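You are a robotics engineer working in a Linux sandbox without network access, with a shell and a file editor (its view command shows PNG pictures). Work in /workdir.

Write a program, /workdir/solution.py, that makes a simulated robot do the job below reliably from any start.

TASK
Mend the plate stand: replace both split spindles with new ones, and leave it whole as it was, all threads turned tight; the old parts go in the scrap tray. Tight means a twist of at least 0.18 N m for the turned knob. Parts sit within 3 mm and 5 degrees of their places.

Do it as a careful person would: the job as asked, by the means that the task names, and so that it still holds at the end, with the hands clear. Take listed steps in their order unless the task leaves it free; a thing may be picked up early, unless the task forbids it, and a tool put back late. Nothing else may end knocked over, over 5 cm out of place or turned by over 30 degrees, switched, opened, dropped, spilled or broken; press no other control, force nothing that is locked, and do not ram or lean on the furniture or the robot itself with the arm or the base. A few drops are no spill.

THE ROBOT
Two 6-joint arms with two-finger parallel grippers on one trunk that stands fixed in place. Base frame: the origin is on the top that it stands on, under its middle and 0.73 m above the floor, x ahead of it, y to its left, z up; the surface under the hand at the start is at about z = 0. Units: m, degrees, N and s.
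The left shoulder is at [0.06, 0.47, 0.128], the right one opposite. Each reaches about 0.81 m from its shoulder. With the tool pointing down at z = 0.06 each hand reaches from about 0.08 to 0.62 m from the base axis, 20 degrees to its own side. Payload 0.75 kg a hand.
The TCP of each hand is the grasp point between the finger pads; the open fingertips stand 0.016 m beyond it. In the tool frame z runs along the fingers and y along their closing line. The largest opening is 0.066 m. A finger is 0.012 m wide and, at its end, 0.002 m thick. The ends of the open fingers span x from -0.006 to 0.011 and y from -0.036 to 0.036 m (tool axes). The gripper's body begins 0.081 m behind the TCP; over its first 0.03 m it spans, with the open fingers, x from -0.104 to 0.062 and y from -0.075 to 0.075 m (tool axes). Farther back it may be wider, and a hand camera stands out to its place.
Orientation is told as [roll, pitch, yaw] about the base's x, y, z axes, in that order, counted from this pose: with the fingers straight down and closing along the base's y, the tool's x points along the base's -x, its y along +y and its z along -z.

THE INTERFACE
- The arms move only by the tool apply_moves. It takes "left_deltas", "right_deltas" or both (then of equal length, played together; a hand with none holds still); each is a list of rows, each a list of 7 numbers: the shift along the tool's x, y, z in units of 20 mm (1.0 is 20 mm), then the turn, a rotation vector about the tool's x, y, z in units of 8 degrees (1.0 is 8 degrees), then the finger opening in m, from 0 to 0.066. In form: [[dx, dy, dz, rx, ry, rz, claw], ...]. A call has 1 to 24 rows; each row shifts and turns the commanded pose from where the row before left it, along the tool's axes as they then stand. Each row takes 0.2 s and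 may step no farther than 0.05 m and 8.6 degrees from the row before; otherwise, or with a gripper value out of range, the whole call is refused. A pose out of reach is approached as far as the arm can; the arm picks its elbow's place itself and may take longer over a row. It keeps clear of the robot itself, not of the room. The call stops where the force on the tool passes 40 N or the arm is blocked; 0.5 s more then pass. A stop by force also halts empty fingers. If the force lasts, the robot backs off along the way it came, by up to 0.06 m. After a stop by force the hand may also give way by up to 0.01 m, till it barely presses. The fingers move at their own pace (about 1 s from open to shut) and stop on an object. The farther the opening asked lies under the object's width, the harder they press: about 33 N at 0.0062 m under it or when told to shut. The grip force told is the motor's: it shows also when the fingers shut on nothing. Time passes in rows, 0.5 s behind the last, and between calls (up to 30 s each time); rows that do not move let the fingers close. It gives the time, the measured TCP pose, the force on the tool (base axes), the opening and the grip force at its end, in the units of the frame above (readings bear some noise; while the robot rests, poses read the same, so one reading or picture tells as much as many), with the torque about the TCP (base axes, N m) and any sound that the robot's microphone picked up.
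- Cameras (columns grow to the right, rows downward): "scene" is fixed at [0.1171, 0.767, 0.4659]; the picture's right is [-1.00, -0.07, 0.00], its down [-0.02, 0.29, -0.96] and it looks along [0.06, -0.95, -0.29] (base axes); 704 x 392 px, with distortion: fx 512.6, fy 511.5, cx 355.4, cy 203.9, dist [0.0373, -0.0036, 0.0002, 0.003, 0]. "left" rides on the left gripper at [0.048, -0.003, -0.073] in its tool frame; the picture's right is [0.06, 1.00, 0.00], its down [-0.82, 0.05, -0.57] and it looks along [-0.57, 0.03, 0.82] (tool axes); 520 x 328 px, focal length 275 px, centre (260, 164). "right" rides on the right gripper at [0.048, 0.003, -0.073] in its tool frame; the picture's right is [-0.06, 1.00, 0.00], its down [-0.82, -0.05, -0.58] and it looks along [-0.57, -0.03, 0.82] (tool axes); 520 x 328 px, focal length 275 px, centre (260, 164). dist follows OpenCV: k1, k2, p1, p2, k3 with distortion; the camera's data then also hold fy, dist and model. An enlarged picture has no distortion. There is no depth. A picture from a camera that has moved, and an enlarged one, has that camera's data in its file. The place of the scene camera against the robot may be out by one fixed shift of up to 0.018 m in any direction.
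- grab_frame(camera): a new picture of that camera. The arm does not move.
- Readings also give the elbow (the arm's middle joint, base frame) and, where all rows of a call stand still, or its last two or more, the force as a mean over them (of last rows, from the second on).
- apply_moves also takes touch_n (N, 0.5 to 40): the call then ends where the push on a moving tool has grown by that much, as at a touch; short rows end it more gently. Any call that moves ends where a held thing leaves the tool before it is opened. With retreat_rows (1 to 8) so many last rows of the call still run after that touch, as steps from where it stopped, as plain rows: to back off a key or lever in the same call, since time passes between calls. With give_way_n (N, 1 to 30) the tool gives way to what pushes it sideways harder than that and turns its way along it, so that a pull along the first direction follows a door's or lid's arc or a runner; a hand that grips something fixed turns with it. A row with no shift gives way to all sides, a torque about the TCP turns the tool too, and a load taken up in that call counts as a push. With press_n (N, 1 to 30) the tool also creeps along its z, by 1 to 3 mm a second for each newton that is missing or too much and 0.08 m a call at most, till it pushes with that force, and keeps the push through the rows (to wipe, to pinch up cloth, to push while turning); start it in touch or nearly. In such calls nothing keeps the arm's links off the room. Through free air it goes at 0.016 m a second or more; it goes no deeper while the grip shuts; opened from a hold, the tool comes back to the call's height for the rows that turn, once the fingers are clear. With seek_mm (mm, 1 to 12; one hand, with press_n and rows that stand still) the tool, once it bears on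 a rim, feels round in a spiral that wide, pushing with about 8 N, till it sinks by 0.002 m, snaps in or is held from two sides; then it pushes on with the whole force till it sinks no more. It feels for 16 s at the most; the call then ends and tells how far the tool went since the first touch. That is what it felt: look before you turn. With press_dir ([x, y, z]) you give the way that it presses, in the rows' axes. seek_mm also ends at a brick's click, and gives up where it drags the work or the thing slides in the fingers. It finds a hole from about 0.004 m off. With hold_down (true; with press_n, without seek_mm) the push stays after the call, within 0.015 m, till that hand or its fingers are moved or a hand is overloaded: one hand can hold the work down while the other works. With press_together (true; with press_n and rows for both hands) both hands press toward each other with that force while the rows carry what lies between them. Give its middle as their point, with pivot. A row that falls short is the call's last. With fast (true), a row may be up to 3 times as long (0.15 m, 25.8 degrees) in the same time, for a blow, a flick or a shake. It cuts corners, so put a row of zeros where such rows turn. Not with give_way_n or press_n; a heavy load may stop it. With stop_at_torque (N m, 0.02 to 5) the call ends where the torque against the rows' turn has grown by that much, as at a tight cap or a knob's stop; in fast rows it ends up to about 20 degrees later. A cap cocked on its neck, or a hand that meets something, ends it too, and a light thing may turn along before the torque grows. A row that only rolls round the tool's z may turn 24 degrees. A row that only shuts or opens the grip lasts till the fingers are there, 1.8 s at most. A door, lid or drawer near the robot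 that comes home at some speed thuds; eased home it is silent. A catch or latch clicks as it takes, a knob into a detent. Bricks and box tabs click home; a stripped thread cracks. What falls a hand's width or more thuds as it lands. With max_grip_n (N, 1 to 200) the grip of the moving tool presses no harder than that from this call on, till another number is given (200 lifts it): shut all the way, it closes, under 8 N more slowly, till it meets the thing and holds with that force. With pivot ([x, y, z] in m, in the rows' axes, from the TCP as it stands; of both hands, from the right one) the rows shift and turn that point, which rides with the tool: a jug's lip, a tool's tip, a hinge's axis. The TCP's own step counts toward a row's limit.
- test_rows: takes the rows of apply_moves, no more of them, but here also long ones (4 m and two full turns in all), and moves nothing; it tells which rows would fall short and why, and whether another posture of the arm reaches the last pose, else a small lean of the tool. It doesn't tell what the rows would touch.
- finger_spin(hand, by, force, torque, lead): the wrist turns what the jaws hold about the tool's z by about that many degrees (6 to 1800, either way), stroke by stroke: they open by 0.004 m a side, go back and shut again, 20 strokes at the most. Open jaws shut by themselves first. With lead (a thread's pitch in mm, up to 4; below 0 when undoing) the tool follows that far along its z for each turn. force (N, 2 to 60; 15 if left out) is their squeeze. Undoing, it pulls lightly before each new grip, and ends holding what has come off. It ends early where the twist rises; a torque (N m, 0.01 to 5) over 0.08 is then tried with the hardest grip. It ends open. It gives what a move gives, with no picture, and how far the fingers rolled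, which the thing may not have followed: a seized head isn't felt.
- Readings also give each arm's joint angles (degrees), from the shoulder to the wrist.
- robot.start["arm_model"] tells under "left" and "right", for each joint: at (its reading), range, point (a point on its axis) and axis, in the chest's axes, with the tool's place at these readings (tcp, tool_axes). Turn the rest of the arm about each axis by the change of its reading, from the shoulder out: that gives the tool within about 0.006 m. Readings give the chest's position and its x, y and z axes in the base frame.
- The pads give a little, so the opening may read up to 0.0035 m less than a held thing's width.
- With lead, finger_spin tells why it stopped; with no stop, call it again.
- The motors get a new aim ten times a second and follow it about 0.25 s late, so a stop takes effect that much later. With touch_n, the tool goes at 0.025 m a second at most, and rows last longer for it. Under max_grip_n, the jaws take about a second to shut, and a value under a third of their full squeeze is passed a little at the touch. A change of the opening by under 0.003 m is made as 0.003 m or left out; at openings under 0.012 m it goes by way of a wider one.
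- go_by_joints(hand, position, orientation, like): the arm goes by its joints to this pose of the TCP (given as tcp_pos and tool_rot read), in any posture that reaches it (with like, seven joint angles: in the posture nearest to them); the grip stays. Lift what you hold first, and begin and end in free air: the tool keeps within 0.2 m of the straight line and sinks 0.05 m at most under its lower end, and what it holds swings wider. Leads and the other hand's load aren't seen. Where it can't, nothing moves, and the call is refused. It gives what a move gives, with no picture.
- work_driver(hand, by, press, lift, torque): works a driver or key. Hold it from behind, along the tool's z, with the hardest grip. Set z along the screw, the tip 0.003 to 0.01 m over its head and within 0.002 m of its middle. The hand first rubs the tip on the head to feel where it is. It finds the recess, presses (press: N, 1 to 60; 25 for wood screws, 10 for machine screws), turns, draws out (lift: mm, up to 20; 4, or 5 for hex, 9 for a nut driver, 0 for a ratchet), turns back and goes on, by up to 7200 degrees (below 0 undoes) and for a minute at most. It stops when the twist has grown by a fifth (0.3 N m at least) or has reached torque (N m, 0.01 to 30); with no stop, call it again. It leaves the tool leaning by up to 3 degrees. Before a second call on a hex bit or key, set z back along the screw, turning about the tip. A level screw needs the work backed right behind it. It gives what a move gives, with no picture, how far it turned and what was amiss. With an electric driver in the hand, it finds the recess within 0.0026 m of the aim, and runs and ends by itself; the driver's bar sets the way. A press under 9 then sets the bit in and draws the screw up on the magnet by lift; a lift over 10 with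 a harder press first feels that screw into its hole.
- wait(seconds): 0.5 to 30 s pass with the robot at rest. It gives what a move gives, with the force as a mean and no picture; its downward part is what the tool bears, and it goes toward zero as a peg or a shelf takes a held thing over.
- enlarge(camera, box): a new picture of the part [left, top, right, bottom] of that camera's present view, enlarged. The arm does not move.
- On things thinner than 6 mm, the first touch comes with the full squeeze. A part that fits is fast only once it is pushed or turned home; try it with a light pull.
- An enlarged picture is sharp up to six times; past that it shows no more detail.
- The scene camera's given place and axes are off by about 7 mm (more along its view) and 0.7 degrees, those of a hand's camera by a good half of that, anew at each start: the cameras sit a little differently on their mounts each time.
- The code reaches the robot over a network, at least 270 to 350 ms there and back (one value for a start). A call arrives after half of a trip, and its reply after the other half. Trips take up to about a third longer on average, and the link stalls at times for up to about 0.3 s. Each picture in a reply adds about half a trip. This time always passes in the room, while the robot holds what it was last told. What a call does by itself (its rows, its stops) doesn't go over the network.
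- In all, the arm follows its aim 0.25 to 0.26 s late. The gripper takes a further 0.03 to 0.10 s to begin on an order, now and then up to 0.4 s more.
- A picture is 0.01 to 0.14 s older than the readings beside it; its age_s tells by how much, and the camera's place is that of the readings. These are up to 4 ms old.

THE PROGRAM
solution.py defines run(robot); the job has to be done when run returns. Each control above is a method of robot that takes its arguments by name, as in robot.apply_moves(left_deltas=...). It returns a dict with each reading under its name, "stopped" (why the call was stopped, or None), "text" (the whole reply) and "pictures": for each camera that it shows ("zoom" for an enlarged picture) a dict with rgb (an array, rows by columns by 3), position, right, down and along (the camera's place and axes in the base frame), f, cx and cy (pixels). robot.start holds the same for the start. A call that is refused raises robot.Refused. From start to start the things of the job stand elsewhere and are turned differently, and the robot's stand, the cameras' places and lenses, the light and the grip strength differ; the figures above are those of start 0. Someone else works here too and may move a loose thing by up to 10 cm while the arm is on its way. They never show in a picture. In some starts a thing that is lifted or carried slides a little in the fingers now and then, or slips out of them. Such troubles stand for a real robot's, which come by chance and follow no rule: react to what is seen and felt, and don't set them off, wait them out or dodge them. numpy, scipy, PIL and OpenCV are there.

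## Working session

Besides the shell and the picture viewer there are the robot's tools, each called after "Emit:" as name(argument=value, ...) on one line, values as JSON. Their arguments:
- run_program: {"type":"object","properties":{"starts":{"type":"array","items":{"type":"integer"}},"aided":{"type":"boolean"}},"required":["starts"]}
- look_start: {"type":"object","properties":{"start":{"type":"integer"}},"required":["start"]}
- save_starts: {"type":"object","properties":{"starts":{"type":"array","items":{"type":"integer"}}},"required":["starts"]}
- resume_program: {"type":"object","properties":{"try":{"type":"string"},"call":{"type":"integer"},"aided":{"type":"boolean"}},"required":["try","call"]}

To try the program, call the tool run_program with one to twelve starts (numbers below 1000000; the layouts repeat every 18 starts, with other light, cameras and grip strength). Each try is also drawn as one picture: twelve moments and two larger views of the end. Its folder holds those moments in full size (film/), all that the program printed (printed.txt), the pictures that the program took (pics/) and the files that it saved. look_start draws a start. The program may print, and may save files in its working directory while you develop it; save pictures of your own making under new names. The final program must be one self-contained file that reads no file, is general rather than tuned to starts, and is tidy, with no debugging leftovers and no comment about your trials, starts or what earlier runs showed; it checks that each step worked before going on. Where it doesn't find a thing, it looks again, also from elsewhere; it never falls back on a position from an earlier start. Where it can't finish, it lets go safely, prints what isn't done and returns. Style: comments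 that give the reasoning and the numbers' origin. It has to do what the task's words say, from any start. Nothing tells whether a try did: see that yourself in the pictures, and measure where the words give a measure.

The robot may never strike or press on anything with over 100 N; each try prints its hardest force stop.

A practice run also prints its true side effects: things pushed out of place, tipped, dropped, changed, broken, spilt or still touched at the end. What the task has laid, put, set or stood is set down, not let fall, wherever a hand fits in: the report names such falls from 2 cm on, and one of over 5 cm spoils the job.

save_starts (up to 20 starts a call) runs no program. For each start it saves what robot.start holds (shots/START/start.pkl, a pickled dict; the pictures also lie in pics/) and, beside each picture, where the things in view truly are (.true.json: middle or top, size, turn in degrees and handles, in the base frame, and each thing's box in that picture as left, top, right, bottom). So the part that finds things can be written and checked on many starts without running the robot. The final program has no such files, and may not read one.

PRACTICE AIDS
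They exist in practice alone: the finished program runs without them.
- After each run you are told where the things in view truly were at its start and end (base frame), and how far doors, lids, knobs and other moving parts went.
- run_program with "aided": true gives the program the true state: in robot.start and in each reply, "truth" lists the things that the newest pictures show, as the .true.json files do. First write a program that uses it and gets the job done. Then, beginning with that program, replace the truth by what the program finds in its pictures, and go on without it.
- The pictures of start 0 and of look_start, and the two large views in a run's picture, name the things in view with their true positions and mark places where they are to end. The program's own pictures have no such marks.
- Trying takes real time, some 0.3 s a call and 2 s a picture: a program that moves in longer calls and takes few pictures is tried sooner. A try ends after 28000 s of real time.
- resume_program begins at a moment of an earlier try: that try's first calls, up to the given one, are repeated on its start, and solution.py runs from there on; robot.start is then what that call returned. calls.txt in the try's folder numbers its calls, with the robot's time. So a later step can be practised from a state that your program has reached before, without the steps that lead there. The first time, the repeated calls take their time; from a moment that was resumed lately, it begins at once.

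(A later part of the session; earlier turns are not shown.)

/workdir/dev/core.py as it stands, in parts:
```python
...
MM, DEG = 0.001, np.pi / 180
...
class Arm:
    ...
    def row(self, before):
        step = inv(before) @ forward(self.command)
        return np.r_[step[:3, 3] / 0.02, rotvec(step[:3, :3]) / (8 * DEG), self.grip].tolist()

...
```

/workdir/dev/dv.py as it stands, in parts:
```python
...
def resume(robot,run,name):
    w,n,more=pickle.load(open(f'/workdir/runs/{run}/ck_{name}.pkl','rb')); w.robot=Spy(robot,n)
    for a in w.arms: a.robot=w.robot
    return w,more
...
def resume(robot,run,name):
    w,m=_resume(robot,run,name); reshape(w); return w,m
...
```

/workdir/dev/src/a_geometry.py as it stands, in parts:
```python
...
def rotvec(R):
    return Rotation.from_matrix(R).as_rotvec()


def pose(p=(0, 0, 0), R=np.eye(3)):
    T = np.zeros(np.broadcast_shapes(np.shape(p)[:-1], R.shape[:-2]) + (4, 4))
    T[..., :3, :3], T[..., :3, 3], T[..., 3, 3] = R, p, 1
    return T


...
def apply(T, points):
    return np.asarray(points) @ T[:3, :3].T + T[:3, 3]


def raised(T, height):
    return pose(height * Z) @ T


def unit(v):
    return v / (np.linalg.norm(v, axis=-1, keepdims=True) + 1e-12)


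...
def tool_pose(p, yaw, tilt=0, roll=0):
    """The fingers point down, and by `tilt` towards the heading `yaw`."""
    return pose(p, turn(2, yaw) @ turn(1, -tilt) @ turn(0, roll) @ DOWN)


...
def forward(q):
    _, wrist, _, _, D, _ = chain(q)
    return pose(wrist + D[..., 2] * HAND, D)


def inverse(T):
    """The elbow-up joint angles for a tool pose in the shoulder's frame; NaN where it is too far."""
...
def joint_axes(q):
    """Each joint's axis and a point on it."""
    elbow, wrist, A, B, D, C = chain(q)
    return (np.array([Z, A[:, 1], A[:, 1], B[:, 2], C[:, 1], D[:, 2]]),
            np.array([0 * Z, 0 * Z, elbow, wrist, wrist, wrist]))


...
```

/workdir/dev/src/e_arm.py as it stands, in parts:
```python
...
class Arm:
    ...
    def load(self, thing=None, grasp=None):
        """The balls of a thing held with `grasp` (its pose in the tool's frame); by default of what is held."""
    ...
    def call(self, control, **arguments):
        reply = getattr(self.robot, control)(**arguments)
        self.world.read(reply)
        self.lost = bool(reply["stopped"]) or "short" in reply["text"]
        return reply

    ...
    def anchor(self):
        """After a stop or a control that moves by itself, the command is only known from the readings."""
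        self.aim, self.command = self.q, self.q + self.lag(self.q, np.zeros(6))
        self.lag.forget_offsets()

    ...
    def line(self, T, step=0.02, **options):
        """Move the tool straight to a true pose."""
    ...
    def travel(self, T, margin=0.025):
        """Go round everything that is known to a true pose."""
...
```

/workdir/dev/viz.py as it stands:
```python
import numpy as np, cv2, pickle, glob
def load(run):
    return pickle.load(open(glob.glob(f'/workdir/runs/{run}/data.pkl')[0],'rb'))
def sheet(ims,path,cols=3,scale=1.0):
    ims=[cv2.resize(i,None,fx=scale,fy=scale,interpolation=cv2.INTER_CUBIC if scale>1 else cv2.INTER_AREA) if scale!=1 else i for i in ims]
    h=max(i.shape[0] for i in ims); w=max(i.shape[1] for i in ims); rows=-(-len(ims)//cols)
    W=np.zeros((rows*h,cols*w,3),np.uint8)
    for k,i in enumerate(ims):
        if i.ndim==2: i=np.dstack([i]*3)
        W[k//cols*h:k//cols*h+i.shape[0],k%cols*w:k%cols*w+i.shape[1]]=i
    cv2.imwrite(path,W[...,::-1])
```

```bash
cd /workdir; cat > dev/t11.py <<'E'
import sys; sys.path.insert(0,'/workdir/dev')
from dv import *
LOG=pickle.load(open('/workdir/runs/026_start0/log.pkl','rb'))
for l in LOG:
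    a,p=joint_axes(l['q']); l['tau']=np.r_[(a[:3]*np.cross(p[3]-p[:3],l['F'])).sum(1),a[3:]@l['T']]
    l['rq']=np.delete(l['raw'],2)*[1,1,1,-1,1,-1]
for tag in sys.argv[1:]:
    S=[l for l in LOG if l['tag']==tag]; print(tag,S[0]['q']/DEG)
    for l in S[:16]: print((l['c']-S[0]['c'])/DEG,l['rq']-S[0]['rq'],l['tau'])
E
python3 dev/t11.py 0q5 0y 1q5 1y
```

```text
0q5 [ -60.33   40.33   35.67   -9.15   86.88 -163.45]
[0. 0. 0. 0. 0. 0.] [0. 0. 0. 0. 0. 0.] [-0.14 -1.31  0.53 -0.04 -0.04  0.08]
[0.  0.  0.  0.  0.1 0. ] [0. 0. 0. 0. 0. 0.] [-0.33 -1.09  0.56 -0.05 -0.06  0.1 ]
[0.  0.  0.  0.  0.2 0. ] [ 0.   0.1  0.   0.  -0.3  0. ] [-0.39  0.12 -0.53 -0.05  0.07  0.06]
[0.  0.  0.  0.  0.3 0. ] [ 0.   0.1  0.   0.  -0.3  0. ] [-0.41 -0.34 -0.61 -0.02  0.08  0.08]
[0.  0.  0.  0.  0.4 0. ] [ 0.   0.1  0.3  0.1 -0.5  0. ] [ 0.17  0.04 -0.62 -0.06  0.12  0.06]
[0.  0.  0.  0.  0.5 0. ] [0.  0.1 0.  0.1 0.4 0. ] [-0.06 -0.42  0.44 -0.    0.04  0.03]
[0.  0.  0.  0.  0.6 0. ] [ 0.   0.1 -0.1  0.1  0.4  0. ] [ 0.25 -0.84  0.19  0.01 -0.03  0.02]
[0.  0.  0.  0.  0.7 0. ] [ 0.   0.1 -0.1  0.2  0.6 -0.3] [ 0.01 -0.63  0.41 -0.05 -0.05  0.11]
[0.  0.  0.  0.  0.8 0. ] [ 0.   0.1 -0.1  0.2  0.6 -0.3] [ 0.17 -0.51  0.36 -0.02 -0.09  0.06]
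[0.  0.  0.  0.  0.9 0. ] [ 0.   0.1 -0.1  0.2  0.6 -0.3] [ 0.18 -1.05  0.14 -0.05 -0.05  0.07]
[0. 0. 0. 0. 1. 0.] [ 0.   0.3 -0.6  0.2  1.4 -0.3] [ 0.12 -1.22  0.58 -0.05 -0.08  0.02]
[0.  0.  0.  0.  1.1 0. ] [ 0.   0.3 -0.6  0.2  1.4 -0.3] [ 0.24 -1.21 -0.22 -0.05  0.11  0.02]
[0.  0.  0.  0.  1.2 0. ] [ 0.   0.3 -0.6  0.2  1.4 -0.3] [ 0.12 -0.26  0.19 -0.04  0.12 -0.01]
[0.  0.  0.  0.  1.3 0. ] [ 0.   0.3 -0.6  0.2  1.2 -0.3] [ 0.01  0.14 -0.39 -0.03  0.11 -0.  ]
[0.  0.  0.  0.  1.4 0. ] [ 0.   0.3 -0.6  0.2  1.2 -0.3] [-0.07  0.06 -0.36 -0.    0.09 -0.02]
[0.  0.  0.  0.  1.5 0. ] [ 0.   0.3 -0.6  0.2  1.4 -0.3] [ 0.06 -0.58 -0.12 -0.03 -0.09  0.02]
0y [ -60.26   40.67   34.99   -8.97   88.4  -163.73]
[0. 0. 0. 0. 0. 0.] [0. 0. 0. 0. 0. 0.] [ 0.04 -0.29  0.21 -0.04 -0.08  0.01]
[ 0.02 -0.12  0.21 -0.01 -0.09  0.03] [0.  0.1 0.  0.  0.  0. ] [-0.2  -0.61  0.08 -0.06 -0.08 -0.  ]
[ 0.03 -0.23  0.42 -0.01 -0.18  0.06] [-0.1  0.1  0.3  0.  -0.2  0. ] [-0.03  0.52 -0.45  0.    0.1  -0.09]
[ 0.05 -0.35  0.63 -0.02 -0.27  0.09] [-0.1  0.1  0.4  0.  -0.2  0. ] [ 0.39 -0.11 -0.71 -0.01  0.1  -0.05]
[ 0.07 -0.46  0.84 -0.02 -0.36  0.12] [-0.1  0.1  0.4  0.  -0.2  0. ] [ 0.38  0.07 -0.54 -0.01  0.08 -0.05]
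[ 0.08 -0.58  1.05 -0.03 -0.45  0.15] [-0.1  0.1  1.2  0.  -0.6  0.1] [-0.41  1.19 -0.44  0.    0.13 -0.1 ]
[ 0.1  -0.69  1.25 -0.03 -0.54  0.18] [-0.1  0.   1.2  0.  -0.4  0.1] [-0.16  1.09  0.04 -0.02  0.08 -0.07]
[ 0.11 -0.8   1.45 -0.04 -0.63  0.21] [-0.1  0.   1.2  0.  -0.4  0.1] [-0.27  0.92 -0.02  0.01  0.06 -0.03]
[ 0.13 -0.91  1.65 -0.04 -0.71  0.24] [-0.1  0.   1.5  0.  -0.6  0.1] [-0.45  1.67 -0.35  0.02  0.03 -0.09]
[ 0.15 -1.02  1.85 -0.05 -0.8   0.27] [-0.1  0.   1.5  0.  -0.7  0.1] [-0.26  1.75 -0.15  0.01  0.05 -0.09]
[ 0.16 -1.13  2.05 -0.05 -0.88  0.3 ] [-0.1 -0.1  1.6  0.  -0.7  0.1] [-0.4   1.34 -0.37 -0.01  0.06 -0.09]
[ 0.18 -1.24  2.24 -0.06 -0.97  0.33] [-0.1 -0.1  2.1  0.  -0.9  0.2] [-0.39  2.18 -0.29 -0.02  0.1  -0.06]
[ 0.2  -1.35  2.44 -0.06 -1.05  0.36] [-0.1 -0.1  2.3  0.  -1.   0.2] [ 0.15  1.75 -0.51 -0.01  0.08 -0.1 ]
[ 0.21 -1.45  2.63 -0.07 -1.13  0.39] [-0.1 -0.2  2.5  0.  -1.1  0.2] [ 0.06  2.77 -0.05 -0.02  0.09 -0.07]
[ 0.23 -1.56  2.82 -0.08 -1.21  0.42] [-0.1 -0.3  2.8  0.  -1.2  0.3] [-0.26  2.4  -0.31  0.02  0.1  -0.07]
[ 0.25 -1.67  3.01 -0.08 -1.29  0.45] [-0.2 -0.4  2.8  0.  -1.2  0.4] [-0.03  2.21 -0.05  0.01  0.05 -0.11]
1q5 [ -45.88   11.73   82.18  -12.57   78.19 -145.83]
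[0. 0. 0. 0. 0. 0.] [0. 0. 0. 0. 0. 0.] [ 0.16 -0.64 -0.91 -0.02  0.07  0.01]
[0.  0.  0.  0.  0.1 0. ] [0.  0.  0.2 0.  0.  0. ] [ 0.19 -1.21 -1.3  -0.03  0.11  0.05]
[0.  0.  0.  0.  0.2 0. ] [ 0.   0.   0.2 -0.2  0.3  0. ] [ 0.08 -1.08 -0.38  0.06 -0.11  0.02]
[0.  0.  0.  0.  0.3 0. ] [ 0.   0.   0.2 -0.2  0.3  0. ] [ 0.12 -0.66 -0.41  0.05 -0.06  0.03]
[0.  0.  0.  0.  0.4 0. ] [ 0.   0.   0.2 -0.2  0.3  0. ] [ 0.04 -0.74 -0.81  0.07  0.02  0.03]
[0.  0.  0.  0.  0.5 0. ] [ 0.   0.   0.5 -0.1  0.2  0. ] [-0.01 -0.12 -0.63 -0.06  0.    0.06]
[0.  0.  0.  0.  0.6 0. ] [ 0.1  0.1  0.5 -0.1  0.2  0. ] [ 0.21 -0.77 -0.74 -0.09 -0.02  0.05]
[0.  0.  0.  0.  0.7 0. ] [ 0.1  0.1  0.5 -0.2  0.9  0. ] [-0.24 -0.81  0.38  0.06 -0.01  0.05]
[0.  0.  0.  0.  0.8 0. ] [ 0.1  0.1  0.5 -0.2  0.9  0. ] [-0.09 -0.96  0.26  0.08  0.    0.06]
[0.  0.  0.  0.  0.9 0. ] [ 0.1  0.1  0.5 -0.2  0.9  0. ] [ 0.11 -0.31 -0.07  0.1   0.05  0.08]
[0. 0. 0. 0. 1. 0.] [ 0.1  0.1  0.5 -0.2  0.8  0. ] [-0.19 -0.48 -0.77  0.05  0.07  0.04]
[0.  0.  0.  0.  1.1 0. ] [ 0.1  0.1  0.5 -0.1  1.1  0. ] [-0.06 -1.1   0.17 -0.   -0.08  0.07]
[0.  0.  0.  0.  1.2 0. ] [ 0.1  0.1  0.5 -0.1  1.1 -0.1] [ 0.1  -1.03 -0.18 -0.02  0.    0.08]
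[0.  0.  0.  0.  1.3 0. ] [ 0.1  0.1  0.5 -0.1  1.1 -0.1] [-0.35 -0.08 -0.26 -0.04  0.08  0.05]
[0.  0.  0.  0.  1.4 0. ] [ 0.1  0.1  0.5 -0.1  1.1 -0.1] [ 0.34 -0.24 -0.45 -0.    0.07  0.02]
[0.  0.  0.  0.  1.5 0. ] [ 0.1  0.1  0.5  0.   1.4 -0.1] [ 0.39 -0.31  0.57 -0.03 -0.08  0.05]
1y [ -45.87   11.94   82.63  -12.6    79.72 -145.78]
[0. 0. 0. 0. 0. 0.] [0. 0. 0. 0. 0. 0.] [ 0.29 -0.26 -0.01 -0.03 -0.11  0.06]
[ 0.03 -0.04  0.06 -0.   -0.01  0.03] [0. 0. 0. 0. 0. 0.] [ 0.17 -0.31 -0.07 -0.01 -0.07  0.06]
[ 0.06 -0.09  0.12 -0.01 -0.02  0.06] [0. 0. 0. 0. 0. 0.] [-0.07 -0.28  0.09 -0.03 -0.06  0.06]
[ 0.09 -0.13  0.18 -0.01 -0.03  0.1 ] [0. 0. 0. 0. 0. 0.] [ 0.1  -0.25  0.29 -0.02 -0.08 -0.02]
[ 0.11 -0.17  0.24 -0.02 -0.04  0.13] [0. 0. 0. 0. 0. 0.] [-0.11 -0.13 -0.33 -0.    0.01 -0.  ]
[ 0.14 -0.21  0.3  -0.02 -0.05  0.16] [0. 0. 0. 0. 0. 0.] [ 0.02  0.89  0.02 -0.01 -0.01  0.01]
[ 0.17 -0.26  0.36 -0.02 -0.06  0.19] [0.  0.  0.1 0.  0.  0. ] [ 0.25  0.48  0.02 -0.03 -0.03  0.  ]
[ 0.2  -0.3   0.42 -0.03 -0.07  0.22] [0.  0.  0.1 0.  0.  0. ] [ 0.28  0.38 -0.   -0.02 -0.04 -0.02]
[ 0.23 -0.34  0.47 -0.03 -0.08  0.26] [0.  0.  0.1 0.  0.  0. ] [-0.23  0.41 -0.96 -0.02  0.06 -0.04]
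[ 0.26 -0.38  0.53 -0.04 -0.09  0.29] [0.  0.  0.1 0.  0.  0. ] [-0.32  0.53 -0.8  -0.05  0.1  -0.07]
[ 0.29 -0.43  0.59 -0.04 -0.1   0.32] [0.  0.  0.2 0.  0.  0. ] [-0.47  0.51 -0.63 -0.01 -0.03 -0.03]
[ 0.32 -0.47  0.65 -0.04 -0.11  0.35] [-0.1 -0.1  0.2  0.   0.   0. ] [-0.18  0.39 -0.62 -0.04 -0.03 -0.05]
[ 0.35 -0.51  0.71 -0.05 -0.12  0.39] [-0.1 -0.1  0.2  0.   0.   0. ] [-0.32  0.96 -0.67 -0.02  0.02 -0.06]
[ 0.37 -0.55  0.77 -0.05 -0.13  0.42] [-0.1 -0.1  0.3  0.   0.   0. ] [-0.32  1.12 -0.59 -0.04  0.06 -0.05]
[ 0.4  -0.6   0.83 -0.06 -0.14  0.45] [-0.1 -0.1  0.3  0.   0.   0. ] [-0.77  0.49 -0.73 -0.05  0.05 -0.05]
[ 0.43 -0.64  0.89 -0.06 -0.15  0.48] [-0.1 -0.1  0.6  0.  -0.1  0.1] [-0.64  0.99 -0.79 -0.01  0.1  -0.08]
```

```bash
cd /workdir; cat >> dev/t11.py <<'E'
if len(sys.argv)==1:
  for tag in('0r','1r'):
    S=[l for l in LOG if l['tag']==tag]; c=np.array([l['c'] for l in S])/DEG; q=np.array([l['rq'] for l in S]); q2=np.array([l['q'] for l in S])/DEG; tau=np.array([l['tau'] for l in S])
    q=q-(q-q2).mean(0)
    for j in range(6):
        e=(c-q)[1:,j]; d=np.diff(q[:,j]); m=abs(d)>.15
        A=np.c_[np.ones(m.sum()),np.sign(d[m]),c[1:][m,j]-c[0,j]]; x=np.linalg.lstsq(A,e[m],rcond=None)[0]
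        B=np.c_[np.ones(len(e)),tau[1:,j],c[1:,j]-c[0,j]]; y=np.linalg.lstsq(B,e,rcond=None)[0]
        print(tag,j,m.sum(),'fit',x,'res %.2f'%(e[m]-A@x).std(),' vs tau',y,'res %.2f'%(e-B@y).std())
E
python3 dev/t11.py; python3 dev/t11.py 0x 1x 1z | cut -c1-130
```

```text
0r 0 20 fit [-0.82  0.1   1.74] res 0.44  vs tau [-0.71  0.7   1.92] res 0.20
0r 1 17 fit [-1.24 -0.13  0.12] res 0.30  vs tau [-1.45 -0.18  0.06] res 0.22
0r 2 30 fit [ 0.02 -0.27  0.22] res 0.36  vs tau [-0.1  -0.27  0.08] res 0.41
0r 3 25 fit [0.01 0.06 0.2 ] res 0.26  vs tau [ 0.13 -1.74  0.07] res 0.21
0r 4 32 fit [-0.02 -0.14 -0.02] res 0.32  vs tau [-0.04 -0.47 -0.04] res 0.37
0r 5 16 fit [-0.13  0.24 -0.04] res 0.13  vs tau [-0.06 -1.82  0.04] res 0.16
1r 0 13 fit [-1.04  0.28  1.99] res 0.07  vs tau [-0.91  0.4   1.71] res 0.15
1r 1 14 fit [-1.08  0.62 -0.03] res 0.11  vs tau [-0.82 -0.45  0.  ] res 0.16
1r 2 12 fit [-0.69  0.35  0.16] res 0.10  vs tau [-0.5  -0.38  0.02] res 0.16
1r 3 23 fit [0.33 0.05 0.06] res 0.10  vs tau [ 0.23 -0.86  0.02] res 0.10
1r 4 22 fit [0.08 0.01 0.01] res 0.14  vs tau [0.05 0.16 0.04] res 0.16
1r 5 20 fit [0.01 0.22 0.04] res 0.17  vs tau [ 0.01 -3.16  0.04] res 0.21
0x [ -60.12   40.28   37.7    -9.     87.16 -163.4 ]
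[0. 0. 0. 0. 0. 0.] [0. 0. 0. 0. 0. 0.] [-0.93  2.26  0.06  0.03  0.01 -0.13]
[ 0.03  0.06 -0.11 -0.01  0.05  0.02] [0.  0.  0.1 0.  0.  0. ] [-0.02  2.12  0.06  0.04 -0.01 -0.06]
[ 0.06  0.12 -0.22 -0.02  0.11  0.04] [ 0.  -0.1  0.1  0.   0.   0. ] [-0.36  2.48  0.29  0.04  0.02 -0.09]
[ 0.09  0.19 -0.33 -0.02  0.16  0.06] [ 0.  -0.1  0.1  0.   0.   0. ] [-0.56  1.78  0.06  0.05 -0.02 -0.08]
[ 0.11  0.25 -0.45 -0.03  0.21  0.08] [ 0.  -0.1  0.1  0.   0.   0. ] [-0.31  1.93  0.12 -0.    0.01 -0.09]
[ 0.14  0.31 -0.56 -0.04  0.27  0.1 ] [ 0.  -0.2  0.1  0.   0.2  0. ] [-0.42  0.88  0.75  0.06 -0.11 -0.09]
[ 0.17  0.37 -0.67 -0.05  0.32  0.12] [-0.1 -0.2  0.   0.   0.2  0.1] [-0.89  1.23  0.88  0.05 -0.05 -0.06]
[ 0.2   0.44 -0.79 -0.06  0.38  0.13] [-0.1 -0.2  0.   0.   0.2  0.1] [-0.35  0.85  0.61  0.05 -0.07 -0.06]
[ 0.23  0.5  -0.9  -0.06  0.43  0.15] [-0.1 -0.2 -0.4  0.   0.5  0.1] [-0.39 -0.56  0.58  0.06 -0.07 -0.11]
[ 0.26  0.56 -1.02 -0.07  0.49  0.17] [-0.2 -0.2 -0.5  0.   0.5  0.1] [-0.15  0.43  0.56  0.02  0.01 -0.06]
[ 0.28  0.63 -1.13 -0.08  0.54  0.19] [-0.2 -0.2 -0.5  0.   0.5  0.1] [-0.14  0.38  0.53  0.08  0.01 -0.06]
[ 0.31  0.69 -1.25 -0.09  0.6   0.21] [-0.2 -0.2 -0.5  0.   0.5  0.1] [-0.85  1.03  0.81  0.09  0.03 -0.08]
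[ 0.34  0.76 -1.37 -0.1   0.65  0.23] [-0.2 -0.2 -0.6  0.   0.5  0.1] [ 0.15  0.21  0.74  0.05 -0.04 -0.06]
[ 0.37  0.82 -1.48 -0.1   0.71  0.25] [-0.3 -0.2 -1.   0.   0.8  0.2] [-0.88 -0.56  0.71  0.08 -0.07 -0.08]
[ 0.4   0.89 -1.6  -0.11  0.77  0.26] [-0.3 -0.2 -1.1  0.   0.8  0.2] [-0.01 -0.32  0.78  0.08 -0.1  -0.09]
[ 0.42  0.95 -1.72 -0.12  0.82  0.28] [-0.4 -0.2 -1.1  0.   0.8  0.2] [ 0.08  0.02  0.9   0.07 -0.1  -0.11]
1x [ -45.8    11.82   83.26  -12.56   79.65 -145.76]
[0. 0. 0. 0. 0. 0.] [0. 0. 0. 0. 0. 0.] [-0.37  0.89 -0.06 -0.02 -0.07 -0.09]
[ 0.03  0.04 -0.06 -0.    0.02  0.03] [0. 0. 0. 0. 0. 0.] [-0.48  1.37  0.13  0.01 -0.05 -0.09]
[ 0.06  0.08 -0.11 -0.01  0.04  0.05] [0. 0. 0. 0. 0. 0.] [-0.37  0.81 -0.08 -0.05 -0.07 -0.06]
[ 0.09  0.12 -0.17 -0.01  0.07  0.08] [-0.2  0.   0.   0.   0.   0.2] [-0.49  0.54 -0.19 -0.01  0.05 -0.11]
[ 0.12  0.17 -0.23 -0.01  0.09  0.1 ] [-0.2  0.   0.   0.   0.   0.2] [-0.1   0.12 -0.56  0.02  0.05 -0.07]
[ 0.15  0.21 -0.29 -0.01  0.11  0.13] [-0.2 -0.1  0.   0.   0.   0.2] [-0.84  0.28 -0.44 -0.01  0.02 -0.07]
[ 0.18  0.25 -0.34 -0.02  0.13  0.15] [-0.2 -0.1  0.   0.   0.   0.2] [-0.21  0.38  0.17  0.03 -0.   -0.1 ]
[ 0.21  0.29 -0.4  -0.02  0.15  0.18] [-0.2 -0.1  0.   0.   0.   0.2] [-0.63 -0.21  0.16  0.03 -0.01 -0.08]
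[ 0.24  0.33 -0.46 -0.02  0.18  0.21] [-0.2 -0.1  0.   0.   0.   0.2] [-0.61  0.09  0.95 -0.03 -0.08 -0.06]
[ 0.27  0.37 -0.52 -0.02  0.2   0.23] [-0.2 -0.1  0.   0.   0.   0.3] [-0.45  0.46  0.4  -0.01 -0.09 -0.07]
[ 0.29  0.42 -0.58 -0.03  0.22  0.26] [-0.3 -0.1  0.   0.   0.   0.3] [-0.24  0.25  0.38 -0.02 -0.1  -0.06]
[ 0.32  0.46 -0.63 -0.03  0.24  0.28] [-0.3  0.  -0.1  0.   0.2  0.3] [-0.11 -0.34  1.13  0.03 -0.08 -0.09]
[ 0.35  0.5  -0.69 -0.03  0.27  0.31] [-0.3  0.  -0.1  0.   0.2  0.3] [ 0.01 -0.66  0.78  0.01 -0.09 -0.08]
[ 0.38  0.54 -0.75 -0.04  0.29  0.33] [-0.3  0.  -0.2  0.   0.2  0.3] [-0.14 -0.99  0.65 -0.   -0.07 -0.08]
[ 0.41  0.58 -0.81 -0.04  0.31  0.36] [-0.4  0.  -0.2  0.   0.2  0.4] [-0.08 -0.9   0.53  0.01  0.01 -0.06]
[ 0.44  0.62 -0.87 -0.04  0.33  0.38] [-0.4  0.  -0.2  0.   0.2  0.4] [-0.58 -0.73  0.75  0.04 -0.04 -0.09]
1z [ -45.35   11.83   82.84  -12.56   80.04 -145.3 ]
[0. 0. 0. 0. 0. 0.] [0. 0. 0. 0. 0. 0.] [-0.35 -0.97  1.35 -0.01 -0.03 -0.05]
[-0.   -0.01 -0.12  0.    0.13 -0.03] [-0.1  0.  -0.2  0.   0.3  0. ] [-0.38 -0.6   1.5   0.02 -0.08 -0.05]
[-0.   -0.01 -0.25  0.01  0.26 -0.06] [-0.1  0.  -0.2  0.   0.3  0. ] [-0.17 -0.94  0.96 -0.02 -0.04 -0.03]
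[-0.   -0.02 -0.37  0.01  0.38 -0.09] [-0.1  0.1 -0.4  0.   0.5  0. ] [-0.02 -0.84  1.24 -0.03 -0.09 -0.02]
[-0.   -0.03 -0.5   0.02  0.51 -0.12] [-0.1  0.1 -0.5  0.   0.5  0. ] [-0.38 -1.1   1.03  0.01 -0.05 -0.02]
[-0.   -0.04 -0.62  0.02  0.64 -0.14] [-0.1  0.1 -0.5  0.   0.6  0. ] [-0.76 -0.36  0.9  -0.   -0.07 -0.  ]
[-0.   -0.04 -0.75  0.03  0.77 -0.17] [-0.1  0.1 -0.6  0.   0.8  0. ] [-0.2  -0.43  1.27  0.02 -0.11  0.08]
[-0.   -0.05 -0.87  0.03  0.9  -0.2 ] [-0.1  0.1 -0.7  0.   0.9  0. ] [-0.28 -0.24  1.22 -0.03 -0.09  0.05]
[-0.   -0.05 -1.    0.04  1.02 -0.23] [-0.1  0.1 -0.8  0.   0.9  0. ] [-0.05 -0.43  1.2   0.01 -0.11  0.06]
[-0.   -0.06 -1.12  0.04  1.15 -0.26] [-0.1  0.1 -0.9  0.   1.1  0. ] [ 0.08  0.06  1.49 -0.03 -0.09  0.03]
[-0.   -0.06 -1.25  0.05  1.28 -0.29] [-0.1  0.1 -1.1  0.   1.3  0. ] [-0.37  0.16  1.54 -0.02 -0.07  0.05]
[-0.   -0.07 -1.38  0.05  1.41 -0.32] [-0.2  0.1 -1.3  0.   1.5  0. ] [ 0.22 -0.25  1.33 -0.   -0.07  0.05]
[-0.   -0.07 -1.51  0.05  1.54 -0.35] [-0.2  0.1 -1.4  0.   1.6  0. ] [-0.17 -0.33  1.46 -0.02 -0.07  0.06]
[-0.   -0.07 -1.64  0.06  1.67 -0.38] [-0.2  0.1 -1.6  0.   1.8  0. ] [-0.43  0.2   1.39 -0.03 -0.09  0.04]
[-0.   -0.08 -1.76  0.06  1.8  -0.41] [-0.2  0.1 -1.6  0.   1.8  0. ] [-0.01 -0.22  1.12  0.01 -0.07  0.07]
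[ 0.   -0.08 -1.89  0.07  1.93 -0.43] [-0.2  0.1 -1.9  0.   2.   0. ] [ 0.22 -0.63  1.23 -0.   -0.09  0.07]
```

```bash
cd /workdir; cat > solution.py <<'E'
import sys; sys.path.insert(0,'/workdir/dev')
from dv import *
def run(robot):
    k=robot.start['left_tcp_pos']; print(k,robot.start['left_tool_rot'])
    def go(row,n):
        out=[]
        for i in range(n):
            r=robot.apply_moves(left_deltas=[row+[.066]]); out.append(r['left_tcp_pos']+r['left_tool_rot']+r['left_joint angles'])
        return np.array(out)
    go([0,0,2,0,0,0],3)
    go([0,0,0,0,0,.2],1); o=go([0,0,0,0,0,.1/8],30); print('yaw',o[:,5],'\n',o[:,-1])
    go([0,0,0,0,.3,0],1); o=go([0,0,0,0,.1/8,0],30); print('pitch',o[:,4],'\n',o[:,-2])
    go([0,0,0,.3,0,0],1); o=go([0,0,0,.1/8,0,0],30); print('roll',o[:,3])
    go([0,0,.5,0,0,0],1); o=go([0,0,.01,0,0,0],30); print('z',o[:,2]*1000,'\n',o[:,9])
E
```

```text
(no output)
```

Emit:
run_program(starts=[0], aided=true)

```text
start 0: the program ran to its end; ended at 138 s after 127 calls; force stops 0; side effects: none; picture: runs/027_start0/film.png
truly, at the start (base frame, m): plate stand middle [0.367, -0.047, 0.094], turned -90.0 degrees; top rail middle [0.322, -0.047, 0.166], turned -90.0 degrees; spindle middle [0.107, 0.15, 0.082], turned -118.0 degrees; spindle middle [0.322, -0.024, 0.096], turned -90.0 degrees; spindle middle [0.153, 0.126, 0.082], turned -18.0 degrees; spindle middle [0.322, -0.118, 0.096], turned -90.0 degrees; turned knob middle [0.322, 0.071, 0.193], turned -90.0 degrees; turned knob middle [0.322, -0.165, 0.193], turned -90.0 degrees; split spindle middle [0.322, 0.023, 0.096], turned -90.0 degrees; split spindle middle [0.322, -0.071, 0.096], turned -90.0 degrees; scrap tray top [0.26,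 -0.255, 0.004], turned -90.0 degrees; spindle block middle [0.13, 0.138, 0.011], turned -118.0 degrees; scrap tray middle [0.26, -0.255, 0.015], turned -90.0 degrees; plate stand leaflet middle [0.577, 0.017, 0.133], turned -93.0 degrees
truly, at the end (base frame, m): plate stand middle [0.367, -0.047, 0.094], turned -90.0 degrees; top rail middle [0.322, -0.047, 0.166], turned -90.0 degrees; spindle middle [0.107, 0.15, 0.082], turned -118.0 degrees; spindle middle [0.322, -0.024, 0.096], turned -90.0 degrees; spindle middle [0.153, 0.126, 0.082], turned -18.0 degrees; spindle middle [0.322, -0.118, 0.096], turned -90.0 degrees; turned knob middle [0.322, 0.071, 0.193], turned -90.0 degrees; turned knob middle [0.322, -0.165, 0.193], turned -90.0 degrees; split spindle middle [0.322, 0.023, 0.096], turned -90.0 degrees; split spindle middle [0.322, -0.071, 0.096], turned -90.0 degrees; scrap tray top [0.26, -0.255, 0.004], turned -90.0 degrees; spindle block middle [0.13, 0.138, 0.011], turned -118.0 degrees; plate stand leaflet middle [0.577, 0.017, 0.133], turned -93.0 degrees; scrap tray middle [0.26, -0.255, 0.015], turned -90.0 degrees
[0.2604, 0.1274, 0.3276] [1.0, 0.6, -0.2]
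yaw [-1.5 -1.5 -1.5 -1.7 -2.1 -2.1 -2.1 -2.2 -2.2 -2.2 -2.2 -2.2 -3.1 -3.1 -3.1 -3.1 -3.1 -3.2 -3.5 -3.6 -3.6 -3.7 -3.7 -3.8 -4.2 -4.2 -4.2 -4.2 -4.6 -4.6] 
 [58.1 58.1 58.1 58.  57.6 57.6 57.6 57.5 57.5 57.4 57.4 57.4 56.5 56.5 56.5 56.5 56.5 56.5 56.1 56.1 56.1 55.9 55.9 55.9 55.5 55.5 55.5 55.5 55.1 55. ]
pitch [3.2 3.2 3.2 3.2 3.7 3.7 3.7 3.7 3.7 4.2 4.2 4.2 4.2 4.2 4.7 4.7 4.7 4.7 4.7 5.2 5.2 5.2 5.2 5.2 5.2 5.7 5.7 5.7 5.7 6.1] 
 [90.7 90.7 90.7 90.8 91.1 91.1 91.1 91.1 91.1 91.7 91.7 91.7 91.7 91.7 92.  92.  92.  92.  92.  92.4 92.5 92.5 92.5 92.5 92.5 92.8 92.8 92.8 92.8 92.9]
roll [-1.  -1.  -1.  -1.5 -1.5 -1.5 -1.5 -1.9 -1.9 -1.9 -2.  -2.  -2.4 -2.4 -2.4 -2.4 -2.4 -2.9 -2.9 -2.9 -2.9 -3.4 -3.5 -3.5 -3.5 -3.5 -3.5 -4.  -4.  -4. ]
z [195.6 195.6 194.8 194.8 194.7 194.7 194.6 194.6 194.5 194.5 194.2 194.2 194.1 194.  193.9 193.8 193.8 193.7 193.7 193.6 193.5 192.6 192.5 192.4 192.4 192.3 192.3 192.2
 192.1 191.4] 
 [86.9 86.9 87.1 87.1 87.1 87.2 87.2 87.2 87.2 87.3 87.4 87.4 87.4 87.5 87.5 87.5 87.5 87.6 87.6 87.6 87.7 87.8 87.8 87.9 87.9 87.9 87.9 87.9 88.  88.1]
```

```bash
cd /workdir; cat > solution.py <<'E'
import sys; sys.path.insert(0,'/workdir/dev')
from dv import *
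def run(robot):
    def go(row,n):
        out=[]
        for i in range(n):
            r=robot.apply_moves(left_deltas=[row+[.066]]); out.append(r['left_tcp_pos']+r['left_tool_rot']+r['left_joint angles'])
        return np.array(out)
    def pr(n,v,st): d=abs(v-v[0])-st*np.arange(len(v)); print(n,st,d-np.polyval(np.polyfit(np.arange(len(v)),d,1),np.arange(len(v))))
    go([0,0,2,0,0,0],2)
    go([0,0,0,0,0,.2],1); o=go([0,0,0,0,0,1.1/8],16); pr('yaw',o[:,5],1.1); go([0,0,0,0,0,-(1.6+17.6)/8],1)
    go([0,0,0,0,-1,0],1); go([0,0,0,0,.3,0],1); o=go([0,0,0,0,1.1/8,0],16); pr('pitch',o[:,4],1.1); go([0,0,0,0,-6/8,0],2)
    go([0,0,0,-1,0,0],1); go([0,0,0,.3,0,0],1); o=go([0,0,0,1.1/8,0,0],16); pr('roll',o[:,3],1.1); go([0,0,0,-6/8,0,0],2)
    go([0,0,-.5,0,0,0],1); o=go([0,0,-2.2/20,0,0,0],16); pr('z',o[:,2]*1000,2.2)
    go([-.5,0,0,0,0,0],1); o=go([-2.2/20,0,0,0,0,0],16); pr('x',o[:,0]*1000,2.2)
    go([0,.5,0,0,0,0],1); o=go([0,2.2/20,0,0,0,0],16); pr('y',o[:,1]*1000,2.2)
    o=go([0,.2/20,0,0,0,0],24); print('y',o[:,1]*1000)
E
```

```text
(no output)
```

Emit:
run_program(starts=[0], aided=true)

```text
start 0: the program ran to its end; ended at 147 s after 135 calls; force stops 0; side effects: none; picture: runs/028_start0/film.png
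truly, at the start (base frame, m): plate stand middle [0.367, -0.047, 0.094], turned -90.0 degrees; top rail middle [0.322, -0.047, 0.166], turned -90.0 degrees; spindle middle [0.107, 0.15, 0.082], turned -118.0 degrees; spindle middle [0.322, -0.024, 0.096], turned -90.0 degrees; spindle middle [0.153, 0.126, 0.082], turned -18.0 degrees; spindle middle [0.322, -0.118, 0.096], turned -90.0 degrees; turned knob middle [0.322, 0.071, 0.193], turned -90.0 degrees; turned knob middle [0.322, -0.165, 0.193], turned -90.0 degrees; split spindle middle [0.322, 0.023, 0.096], turned -90.0 degrees; split spindle middle [0.322, -0.071, 0.096], turned -90.0 degrees; scrap tray top [0.26, -0.255, 0.004], turned -90.0 degrees; spindle block middle [0.13, 0.138, 0.011], turned -118.0 degrees; scrap tray middle [0.26, -0.255, 0.015], turned -90.0 degrees; plate stand leaflet middle [0.577, 0.017, 0.133], turned -93.0 degrees
truly, at the end (base frame, m): plate stand middle [0.367, -0.047, 0.094], turned -90.0 degrees; top rail middle [0.322, -0.047, 0.166], turned -90.0 degrees; spindle middle [0.107, 0.15, 0.082], turned -118.0 degrees; spindle middle [0.322, -0.024, 0.096], turned -90.0 degrees; spindle middle [0.153, 0.126, 0.082], turned -18.0 degrees; spindle middle [0.322, -0.118, 0.096], turned -90.0 degrees; turned knob middle [0.322, 0.071, 0.193], turned -90.0 degrees; turned knob middle [0.322, -0.165, 0.193], turned -90.0 degrees; split spindle middle [0.322, 0.023, 0.096], turned -90.0 degrees; split spindle middle [0.322, -0.071, 0.096], turned -90.0 degrees; scrap tray top [0.26, -0.255, 0.004], turned -90.0 degrees; spindle block middle [0.13, 0.138, 0.011], turned -118.0 degrees; scrap tray middle [0.26, -0.255, 0.015], turned -90.0 degrees; plate stand leaflet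 middle [0.577, 0.017, 0.133], turned -93.0 degrees
yaw 1.1 [ 0.13  0.04 -0.06 -0.05 -0.05  0.25 -0.24  0.16 -0.24 -0.13 -0.03  0.18 -0.12  0.08 -0.11  0.19]
pitch 1.1 [ 0.14  0.15 -0.24 -0.02 -0.01  0.   -0.08 -0.07 -0.16  0.16  0.07  0.08 -0.    0.01  0.03 -0.06]
roll 1.1 [-0.09 -0.1   0.09  0.08 -0.13  0.16  0.15  0.04 -0.07 -0.09  0.1  -0.01 -0.12 -0.23  0.06  0.15]
z 2.2 [-0.06 -0.01 -0.37 -0.03  0.11  0.16  0.2  -0.26  0.08  0.13  0.37  0.11  0.25 -0.3  -0.16 -0.22]
x 2.2 [ 0.17 -0.05 -0.27 -0.18 -0.01  0.58 -0.25  0.14 -0.28  0.09  0.18  0.15 -0.26 -0.18  0.19 -0.03]
y 2.2 [ 0.21 -0.09  0.1  -0.1  -0.21 -0.22 -0.02  0.37  0.27 -0.24  0.15 -0.15 -0.16 -0.06 -0.27  0.42]
y [169.7 169.9 170.7 171.  171.1 171.2 171.3 171.4 171.4 171.6 171.7 172.1 172.6 172.7 172.8 172.9 173.1 173.9 174.1 174.2 174.3 174.4 174.4 174.6]
```

```bash
cd /workdir; cat > solution.py <<'E'
import sys; sys.path.insert(0,'/workdir/dev')
from dv import *
def run(robot):
    def go(row,n,still=0):
        out=[]
        for i in range(n):
            r=robot.apply_moves(left_deltas=[row+[.066]]+[[0]*6+[.066]]*still); out.append(r['left_tcp_pos']+r['left_tool_rot']+r['left_joint angles']+r['left_ft_torque'])
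        return np.array(out)
    def pr(n,v,st): d=abs(v-v[0])-st*np.arange(len(v)); print(n,st,d-np.polyval(np.polyfit(np.arange(len(v)),d,2),np.arange(len(v))))
    go([0,0,2,0,0,0],2)
    go([0,0,0,0,0,.2],1); o=go([0,0,0,0,0,4.1/8],14); pr('yaw',o[:,5],4.1); go([0,0,0,0,0,-(1.6+57.4)/8/3],3)
    go([0,0,0,-1,0,0],3); go([0,0,0,.3,0,0],1); o=go([0,0,0,3.1/8,0,0],14); pr('roll',o[:,3],3.1); go([0,0,0,-7.2/8,0,0],3)
    go([0,.5,0,0,0,0],1); o=go([0,7.2/20,0,0,0,0],14); pr('y',o[:,1]*1000,7.2)
    for k in range(2):
        for s in(1,-1):
            o=go([0,0,0,0,0,s*.1/8],14,2); print('yaw',s,o[:,5],'\n   ',o[:,-1])
E
```

```text
(no output)
```

Emit:
run_program(starts=[0], aided=true)

```text
start 0: the program ran to its end; ended at 145 s after 112 calls; force stops 0; side effects: none; picture: runs/029_start0/film.png
truly, at the start (base frame, m): plate stand middle [0.367, -0.047, 0.094], turned -90.0 degrees; top rail middle [0.322, -0.047, 0.166], turned -90.0 degrees; spindle middle [0.107, 0.15, 0.082], turned -118.0 degrees; spindle middle [0.322, -0.024, 0.096], turned -90.0 degrees; spindle middle [0.153, 0.126, 0.082], turned -18.0 degrees; spindle middle [0.322, -0.118, 0.096], turned -90.0 degrees; turned knob middle [0.322, 0.071, 0.193], turned -90.0 degrees; turned knob middle [0.322, -0.165, 0.193], turned -90.0 degrees; split spindle middle [0.322, 0.023, 0.096], turned -90.0 degrees; split spindle middle [0.322, -0.071, 0.096], turned -90.0 degrees; scrap tray top [0.26, -0.255, 0.004], turned -90.0 degrees; spindle block middle [0.13, 0.138, 0.011], turned -118.0 degrees; scrap tray middle [0.26, -0.255, 0.015], turned -90.0 degrees; plate stand leaflet middle [0.577, 0.017, 0.133], turned -93.0 degrees
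truly, at the end (base frame, m): plate stand middle [0.367, -0.047, 0.094], turned -90.0 degrees; top rail middle [0.322, -0.047, 0.166], turned -90.0 degrees; spindle middle [0.107, 0.15, 0.082], turned -118.0 degrees; spindle middle [0.322, -0.024, 0.096], turned -90.0 degrees; spindle middle [0.153, 0.126, 0.082], turned -18.0 degrees; spindle middle [0.322, -0.118, 0.096], turned -90.0 degrees; turned knob middle [0.322, 0.071, 0.193], turned -90.0 degrees; turned knob middle [0.322, -0.165, 0.193], turned -90.0 degrees; split spindle middle [0.322, 0.023, 0.096], turned -90.0 degrees; split spindle middle [0.322, -0.071, 0.096], turned -90.0 degrees; scrap tray top [0.26, -0.255, 0.004], turned -90.0 degrees; spindle block middle [0.13, 0.138, 0.011], turned -118.0 degrees; scrap tray middle [0.26, -0.255, 0.015], turned -90.0 degrees; plate stand leaflet middle [0.577, 0.017, 0.133], turned -93.0 degrees
yaw 4.1 [ 0.05 -0.07 -0.21  0.14  0.27 -0.1   0.1  -0.1  -0.12 -0.15  0.1   0.14 -0.03 -0.02]
roll 3.1 [-0.18  0.04  0.15  0.16 -0.04 -0.04 -0.06  0.02 -0.   -0.04 -0.08 -0.02  0.02  0.06]
y 7.2 [ 0.3   0.03 -0.65 -0.03  0.28  0.1   0.01  0.21 -0.38 -0.28  0.32  0.41 -0.1  -0.21]
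yaw 1 [-0.1 -0.2 -0.2 -0.6 -0.6 -0.6 -0.6 -0.6 -1.2 -1.2 -1.2 -1.1 -1.4 -1.4] 
    [0.07 0.08 0.07 0.09 0.07 0.1  0.09 0.07 0.06 0.1  0.08 0.08 0.03 0.07]
yaw -1 [-1.4 -1.4 -1.4 -1.4 -1.2 -1.2 -1.1 -1.1 -1.1 -1.1 -1.1 -1.1 -1.1 -0.5] 
    [ 0.05  0.06  0.09  0.03 -0.08 -0.04 -0.04 -0.05 -0.01 -0.05 -0.08 -0.07 -0.01 -0.08]
yaw 1 [-0.4 -0.4 -0.4 -0.4 -0.4 -0.4 -0.9 -0.9 -0.9 -0.9 -1.2 -1.2 -1.2 -1.2] 
    [-0.09 -0.07  0.01  0.02  0.    0.    0.06  0.07  0.1   0.06  0.1   0.1   0.05  0.06]
yaw -1 [-1.2 -1.2 -1.2 -1.2 -1.2 -1.  -1.  -1.  -1.  -0.9 -0.9 -0.9 -0.2 -0.2] 
    [ 0.07  0.1   0.08  0.09  0.09 -0.08 -0.07 -0.06 -0.07 -0.11 -0.09 -0.06 -0.08 -0.03]
```

```bash
cd /workdir; cat >> dev/dv.py <<'E'
def shift(a,v,**k):
    b=forward(a.command); a.command=inverse(pose(v)@b); r=a.call('apply_moves',**{a.name+'_deltas':[a.row(b)]},**k); a.aim=a.q
    if a.lost: a.anchor()
def glide(a,T,pt,hs=(11,8,5.5,3.5,1.5,-.5,-2.5),show=True):
    side=unit(np.cross(Z,T[:3,3]-a.shoulder[:3,3])); goal=apply(T,pt)
    a.line(pose(.022*Z+.006*side)@T); a.line(pose(.014*Z+.003*side)@T,step=.004); out=[]
    for h in hs:
        want=goal+h*MM*Z+side*max(0,h-3)*.25*MM
        shift(a,want-apply(a.T,pt)); e=(apply(a.T,pt)-goal)*1000; out.append([e@side,e@np.cross(side,Z),e[2]])
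    out=np.array(out)
    if show: print('tan',out[:,0],'rad',out[:,1],'z',out[-3:,2],'rot',rotvec(a.T[:3,:3]@T[:3,:3].T)/DEG)
E
cat > solution.py <<'E'
import sys; sys.path.insert(0,'/workdir/dev')
from dv import *
def run(robot):
    w,m=resume(robot,'021_start0','i'); L,R=w.arms; s=w.spares[1]
    r=robot.grab_frame(camera='left'); print([k for k in r]); print(r['text'][:300])
    T0=raised(L.T,.012); pt=s.local[:3,3]
    for post,T in enumerate((T0,pose((0,.05,.03))@T0,pose((0,.16,.03))@T0,tool_pose((.3,.2,.2),.5,.7))):
        L.travel(raised(T,.02)); print(L.q/DEG)
        for k in range(4): glide(L,T,pt)
E
```

```text
(no output)
```

Emit:
resume_program(try="021_start0", call=255, aided=true)

```text
start 0: the program ran to its end; ended at 706 s after 149 calls; force stops 0; side effects: plates spindle2 is still touched; picture: runs/030_start0/film.png
truly, at the start (base frame, m): plate stand middle [0.367, -0.047, 0.094], turned -90.0 degrees; top rail middle [0.322, -0.047, 0.166], turned -90.0 degrees; spindle middle [0.107, 0.15, 0.082], turned -118.0 degrees; spindle middle [0.322, -0.024, 0.096], turned -90.0 degrees; spindle middle [0.153, 0.126, 0.082], turned -18.0 degrees; spindle middle [0.322, -0.118, 0.096], turned -90.0 degrees; turned knob middle [0.322, 0.071, 0.193], turned -90.0 degrees; turned knob middle [0.322, -0.165, 0.193], turned -90.0 degrees; split spindle middle [0.322, 0.023, 0.096], turned -90.0 degrees; split spindle middle [0.322, -0.071, 0.096], turned -90.0 degrees; scrap tray top [0.26, -0.255, 0.004], turned -90.0 degrees; spindle block middle [0.13, 0.138, 0.011], turned -118.0 degrees; scrap tray middle [0.26, -0.255, 0.015], turned -90.0 degrees; plate stand leaflet middle [0.577, 0.017, 0.133], turned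 -93.0 degrees
truly, at the end (base frame, m): plate stand middle [0.369, -0.051, 0.094], turned -92.0 degrees; top rail middle [0.211, -0.03, 0.01], turned -91.0 degrees; spindle middle [0.107, 0.15, 0.082], turned -118.0 degrees; spindle middle [0.317, -0.018, 0.097], turned -107.0 degrees; spindle middle [0.341, 0.223, 0.163], turned 43.0 degrees; spindle middle [0.322, -0.12, 0.096], turned -92.0 degrees; turned knob middle [0.139, -0.252, 0.017], turned 126.0 degrees; split spindle middle [0.26, -0.269, 0.011], turned -87.0 degrees; scrap tray top [0.263, -0.256, 0.004], turned -90.0 degrees; scrap tray middle [0.263, -0.256, 0.015], turned -90.0 degrees; spindle block middle [0.13, 0.138, 0.011], turned -118.0 degrees; plate stand leaflet middle [0.577, 0.017, 0.133], turned -93.0 degrees
xt', 'taken', 'truth', 'pictures']
taken
[ -60.34   40.55   34.91   -9.12   87.39 -163.65]
tan [2.34 0.62 0.49 0.41 0.13 0.12 0.26] rad [-0.83  0.6  -0.65 -1.85 -1.39  2.36 -0.08] z [  3.91   5.87 -11.02] rot [0.34 0.11 0.22]
tan [ 2.32  1.76  0.26  0.22  0.1  -0.8  -0.75] rad [-0.59  0.42 -0.52 -0.65  0.58  0.22  0.11] z [ 1.13 -1.72 -2.42] rot [ 0.24  0.12 -0.09]
tan [ 1.64  1.75  1.03  0.27 -0.93 -0.93 -0.96] rad [-0.27  0.21 -0.51  0.    0.56 -0.66 -1.37] z [ 1.2  -1.43 -1.34] rot [ 0.53 -0.3  -0.24]
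tan [ 2.02  1.09  0.56  0.4   0.24  0.35 -0.34] rad [-0.59  0.24 -0.17 -0.3  -0.42  0.71 -0.85] z [ 1.66  0.9  -3.87] rot [ 0.28 -0.07 -0.07]
[ -57.59   28.43   51.38   -9.95   84.02 -160.78]
tan [ 2.87  1.8   1.1   0.17 -0.5  -0.73 -0.73] rad [-0.16  0.19  0.09 -0.44  0.43 -0.25 -0.28] z [ 2.81 -0.9  -1.41] rot [-0.61 -0.41 -0.48]
tan [ 1.17  0.88  0.79  0.79 -0.42 -0.41 -0.75] rad [-0.52 -0.62 -0.67  0.29  0.77  0.34  0.08] z [ 1.08 -2.75 -3.07] rot [ 0.4   0.42 -0.06]
tan [ 2.35  0.86 -0.29 -0.29 -0.33 -0.25 -0.44] rad [-0.9  -0.41  0.29 -0.02 -0.17 -0.51  0.42] z [ 1.93  0.23 -0.25] rot [-0.17  0.19  0.14]
tan [ 1.56  1.02  0.99  0.29 -0.18 -0.41 -0.52] rad [-0.65 -0.71  0.18  1.22  0.04 -1.22 -2.67] z [-3.07 -3.61 -2.43] rot [ 1.1   0.48 -0.18]
[ -48.9     7.56   81.4   -11.96   75.59 -150.94]
tan [-2.69  1.96  2.27  2.57 -0.13 -0.29  0.05] rad [ 0.38 -1.27 -0.08  1.21 -0.46 -0.57  0.25] z [-0.54 -0.54 -1.8 ] rot [-0.46 -0.04 -0.6 ]
tan [ 1.72  1.18 -0.07  0.19  0.73  0.53 -0.96] rad [-2.73 -1.57 -0.07  0.95  4.46 -0.78 -4.09] z [ 3.48 -6.94 -7.62] rot [1.41 1.36 0.08]
tan [ 0.87  0.55  0.71  0.92  0.82  0.86 -0.6 ] rad [-0.47 -1.16 -0.62  1.    0.28 -1.45 -1.68] z [ 0.73 -3.01 -3.34] rot [0.26 0.6  0.08]
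tan [ 1.81  1.74  1.05 -0.18 -0.1  -0.07 -0.18] rad [-0.25 -0.68  0.61 -0.03 -0.96  0.04  0.77] z [ 1.18  1.33 -1.73] rot [-0.33 -0.5   0.14]
[ -66.98    0.04  100.25   36.19   88.13 -106.18]
tan [ 1.45  1.45  0.34  0.01 -0.29 -0.77 -0.58] rad [ 0.65  0.5  -0.23 -0.74  0.26  0.62 -0.08] z [ 1.47 -0.14 -3.32] rot [ 0.14  0.07 -0.57]
tan [ 1.49  1.37  0.83  0.49 -0.91 -0.82 -1.2 ] rad [ 0.44 -0.34  0.22 -0.14  0.17  0.15  0.08] z [ 1.66 -1.73 -2.85] rot [ 0.12  0.06 -0.16]
tan [ 1.31  0.99  1.6  -0.6  -0.65 -0.56 -0.72] rad [-0.09  0.51 -0.28  0.03  0.65 -0.42 -0.11] z [ 1.75 -1.75 -2.85] rot [ 0.36  0.31 -0.5 ]
tan [ 1.9   1.62  0.83 -0.16 -0.29 -0.13 -0.55] rad [ 0.22 -0.68  0.19  0.8   0.29 -0.2  -0.48] z [ 1.14 -0.09 -3.16] rot [ 0.14  0.19 -0.09]
```

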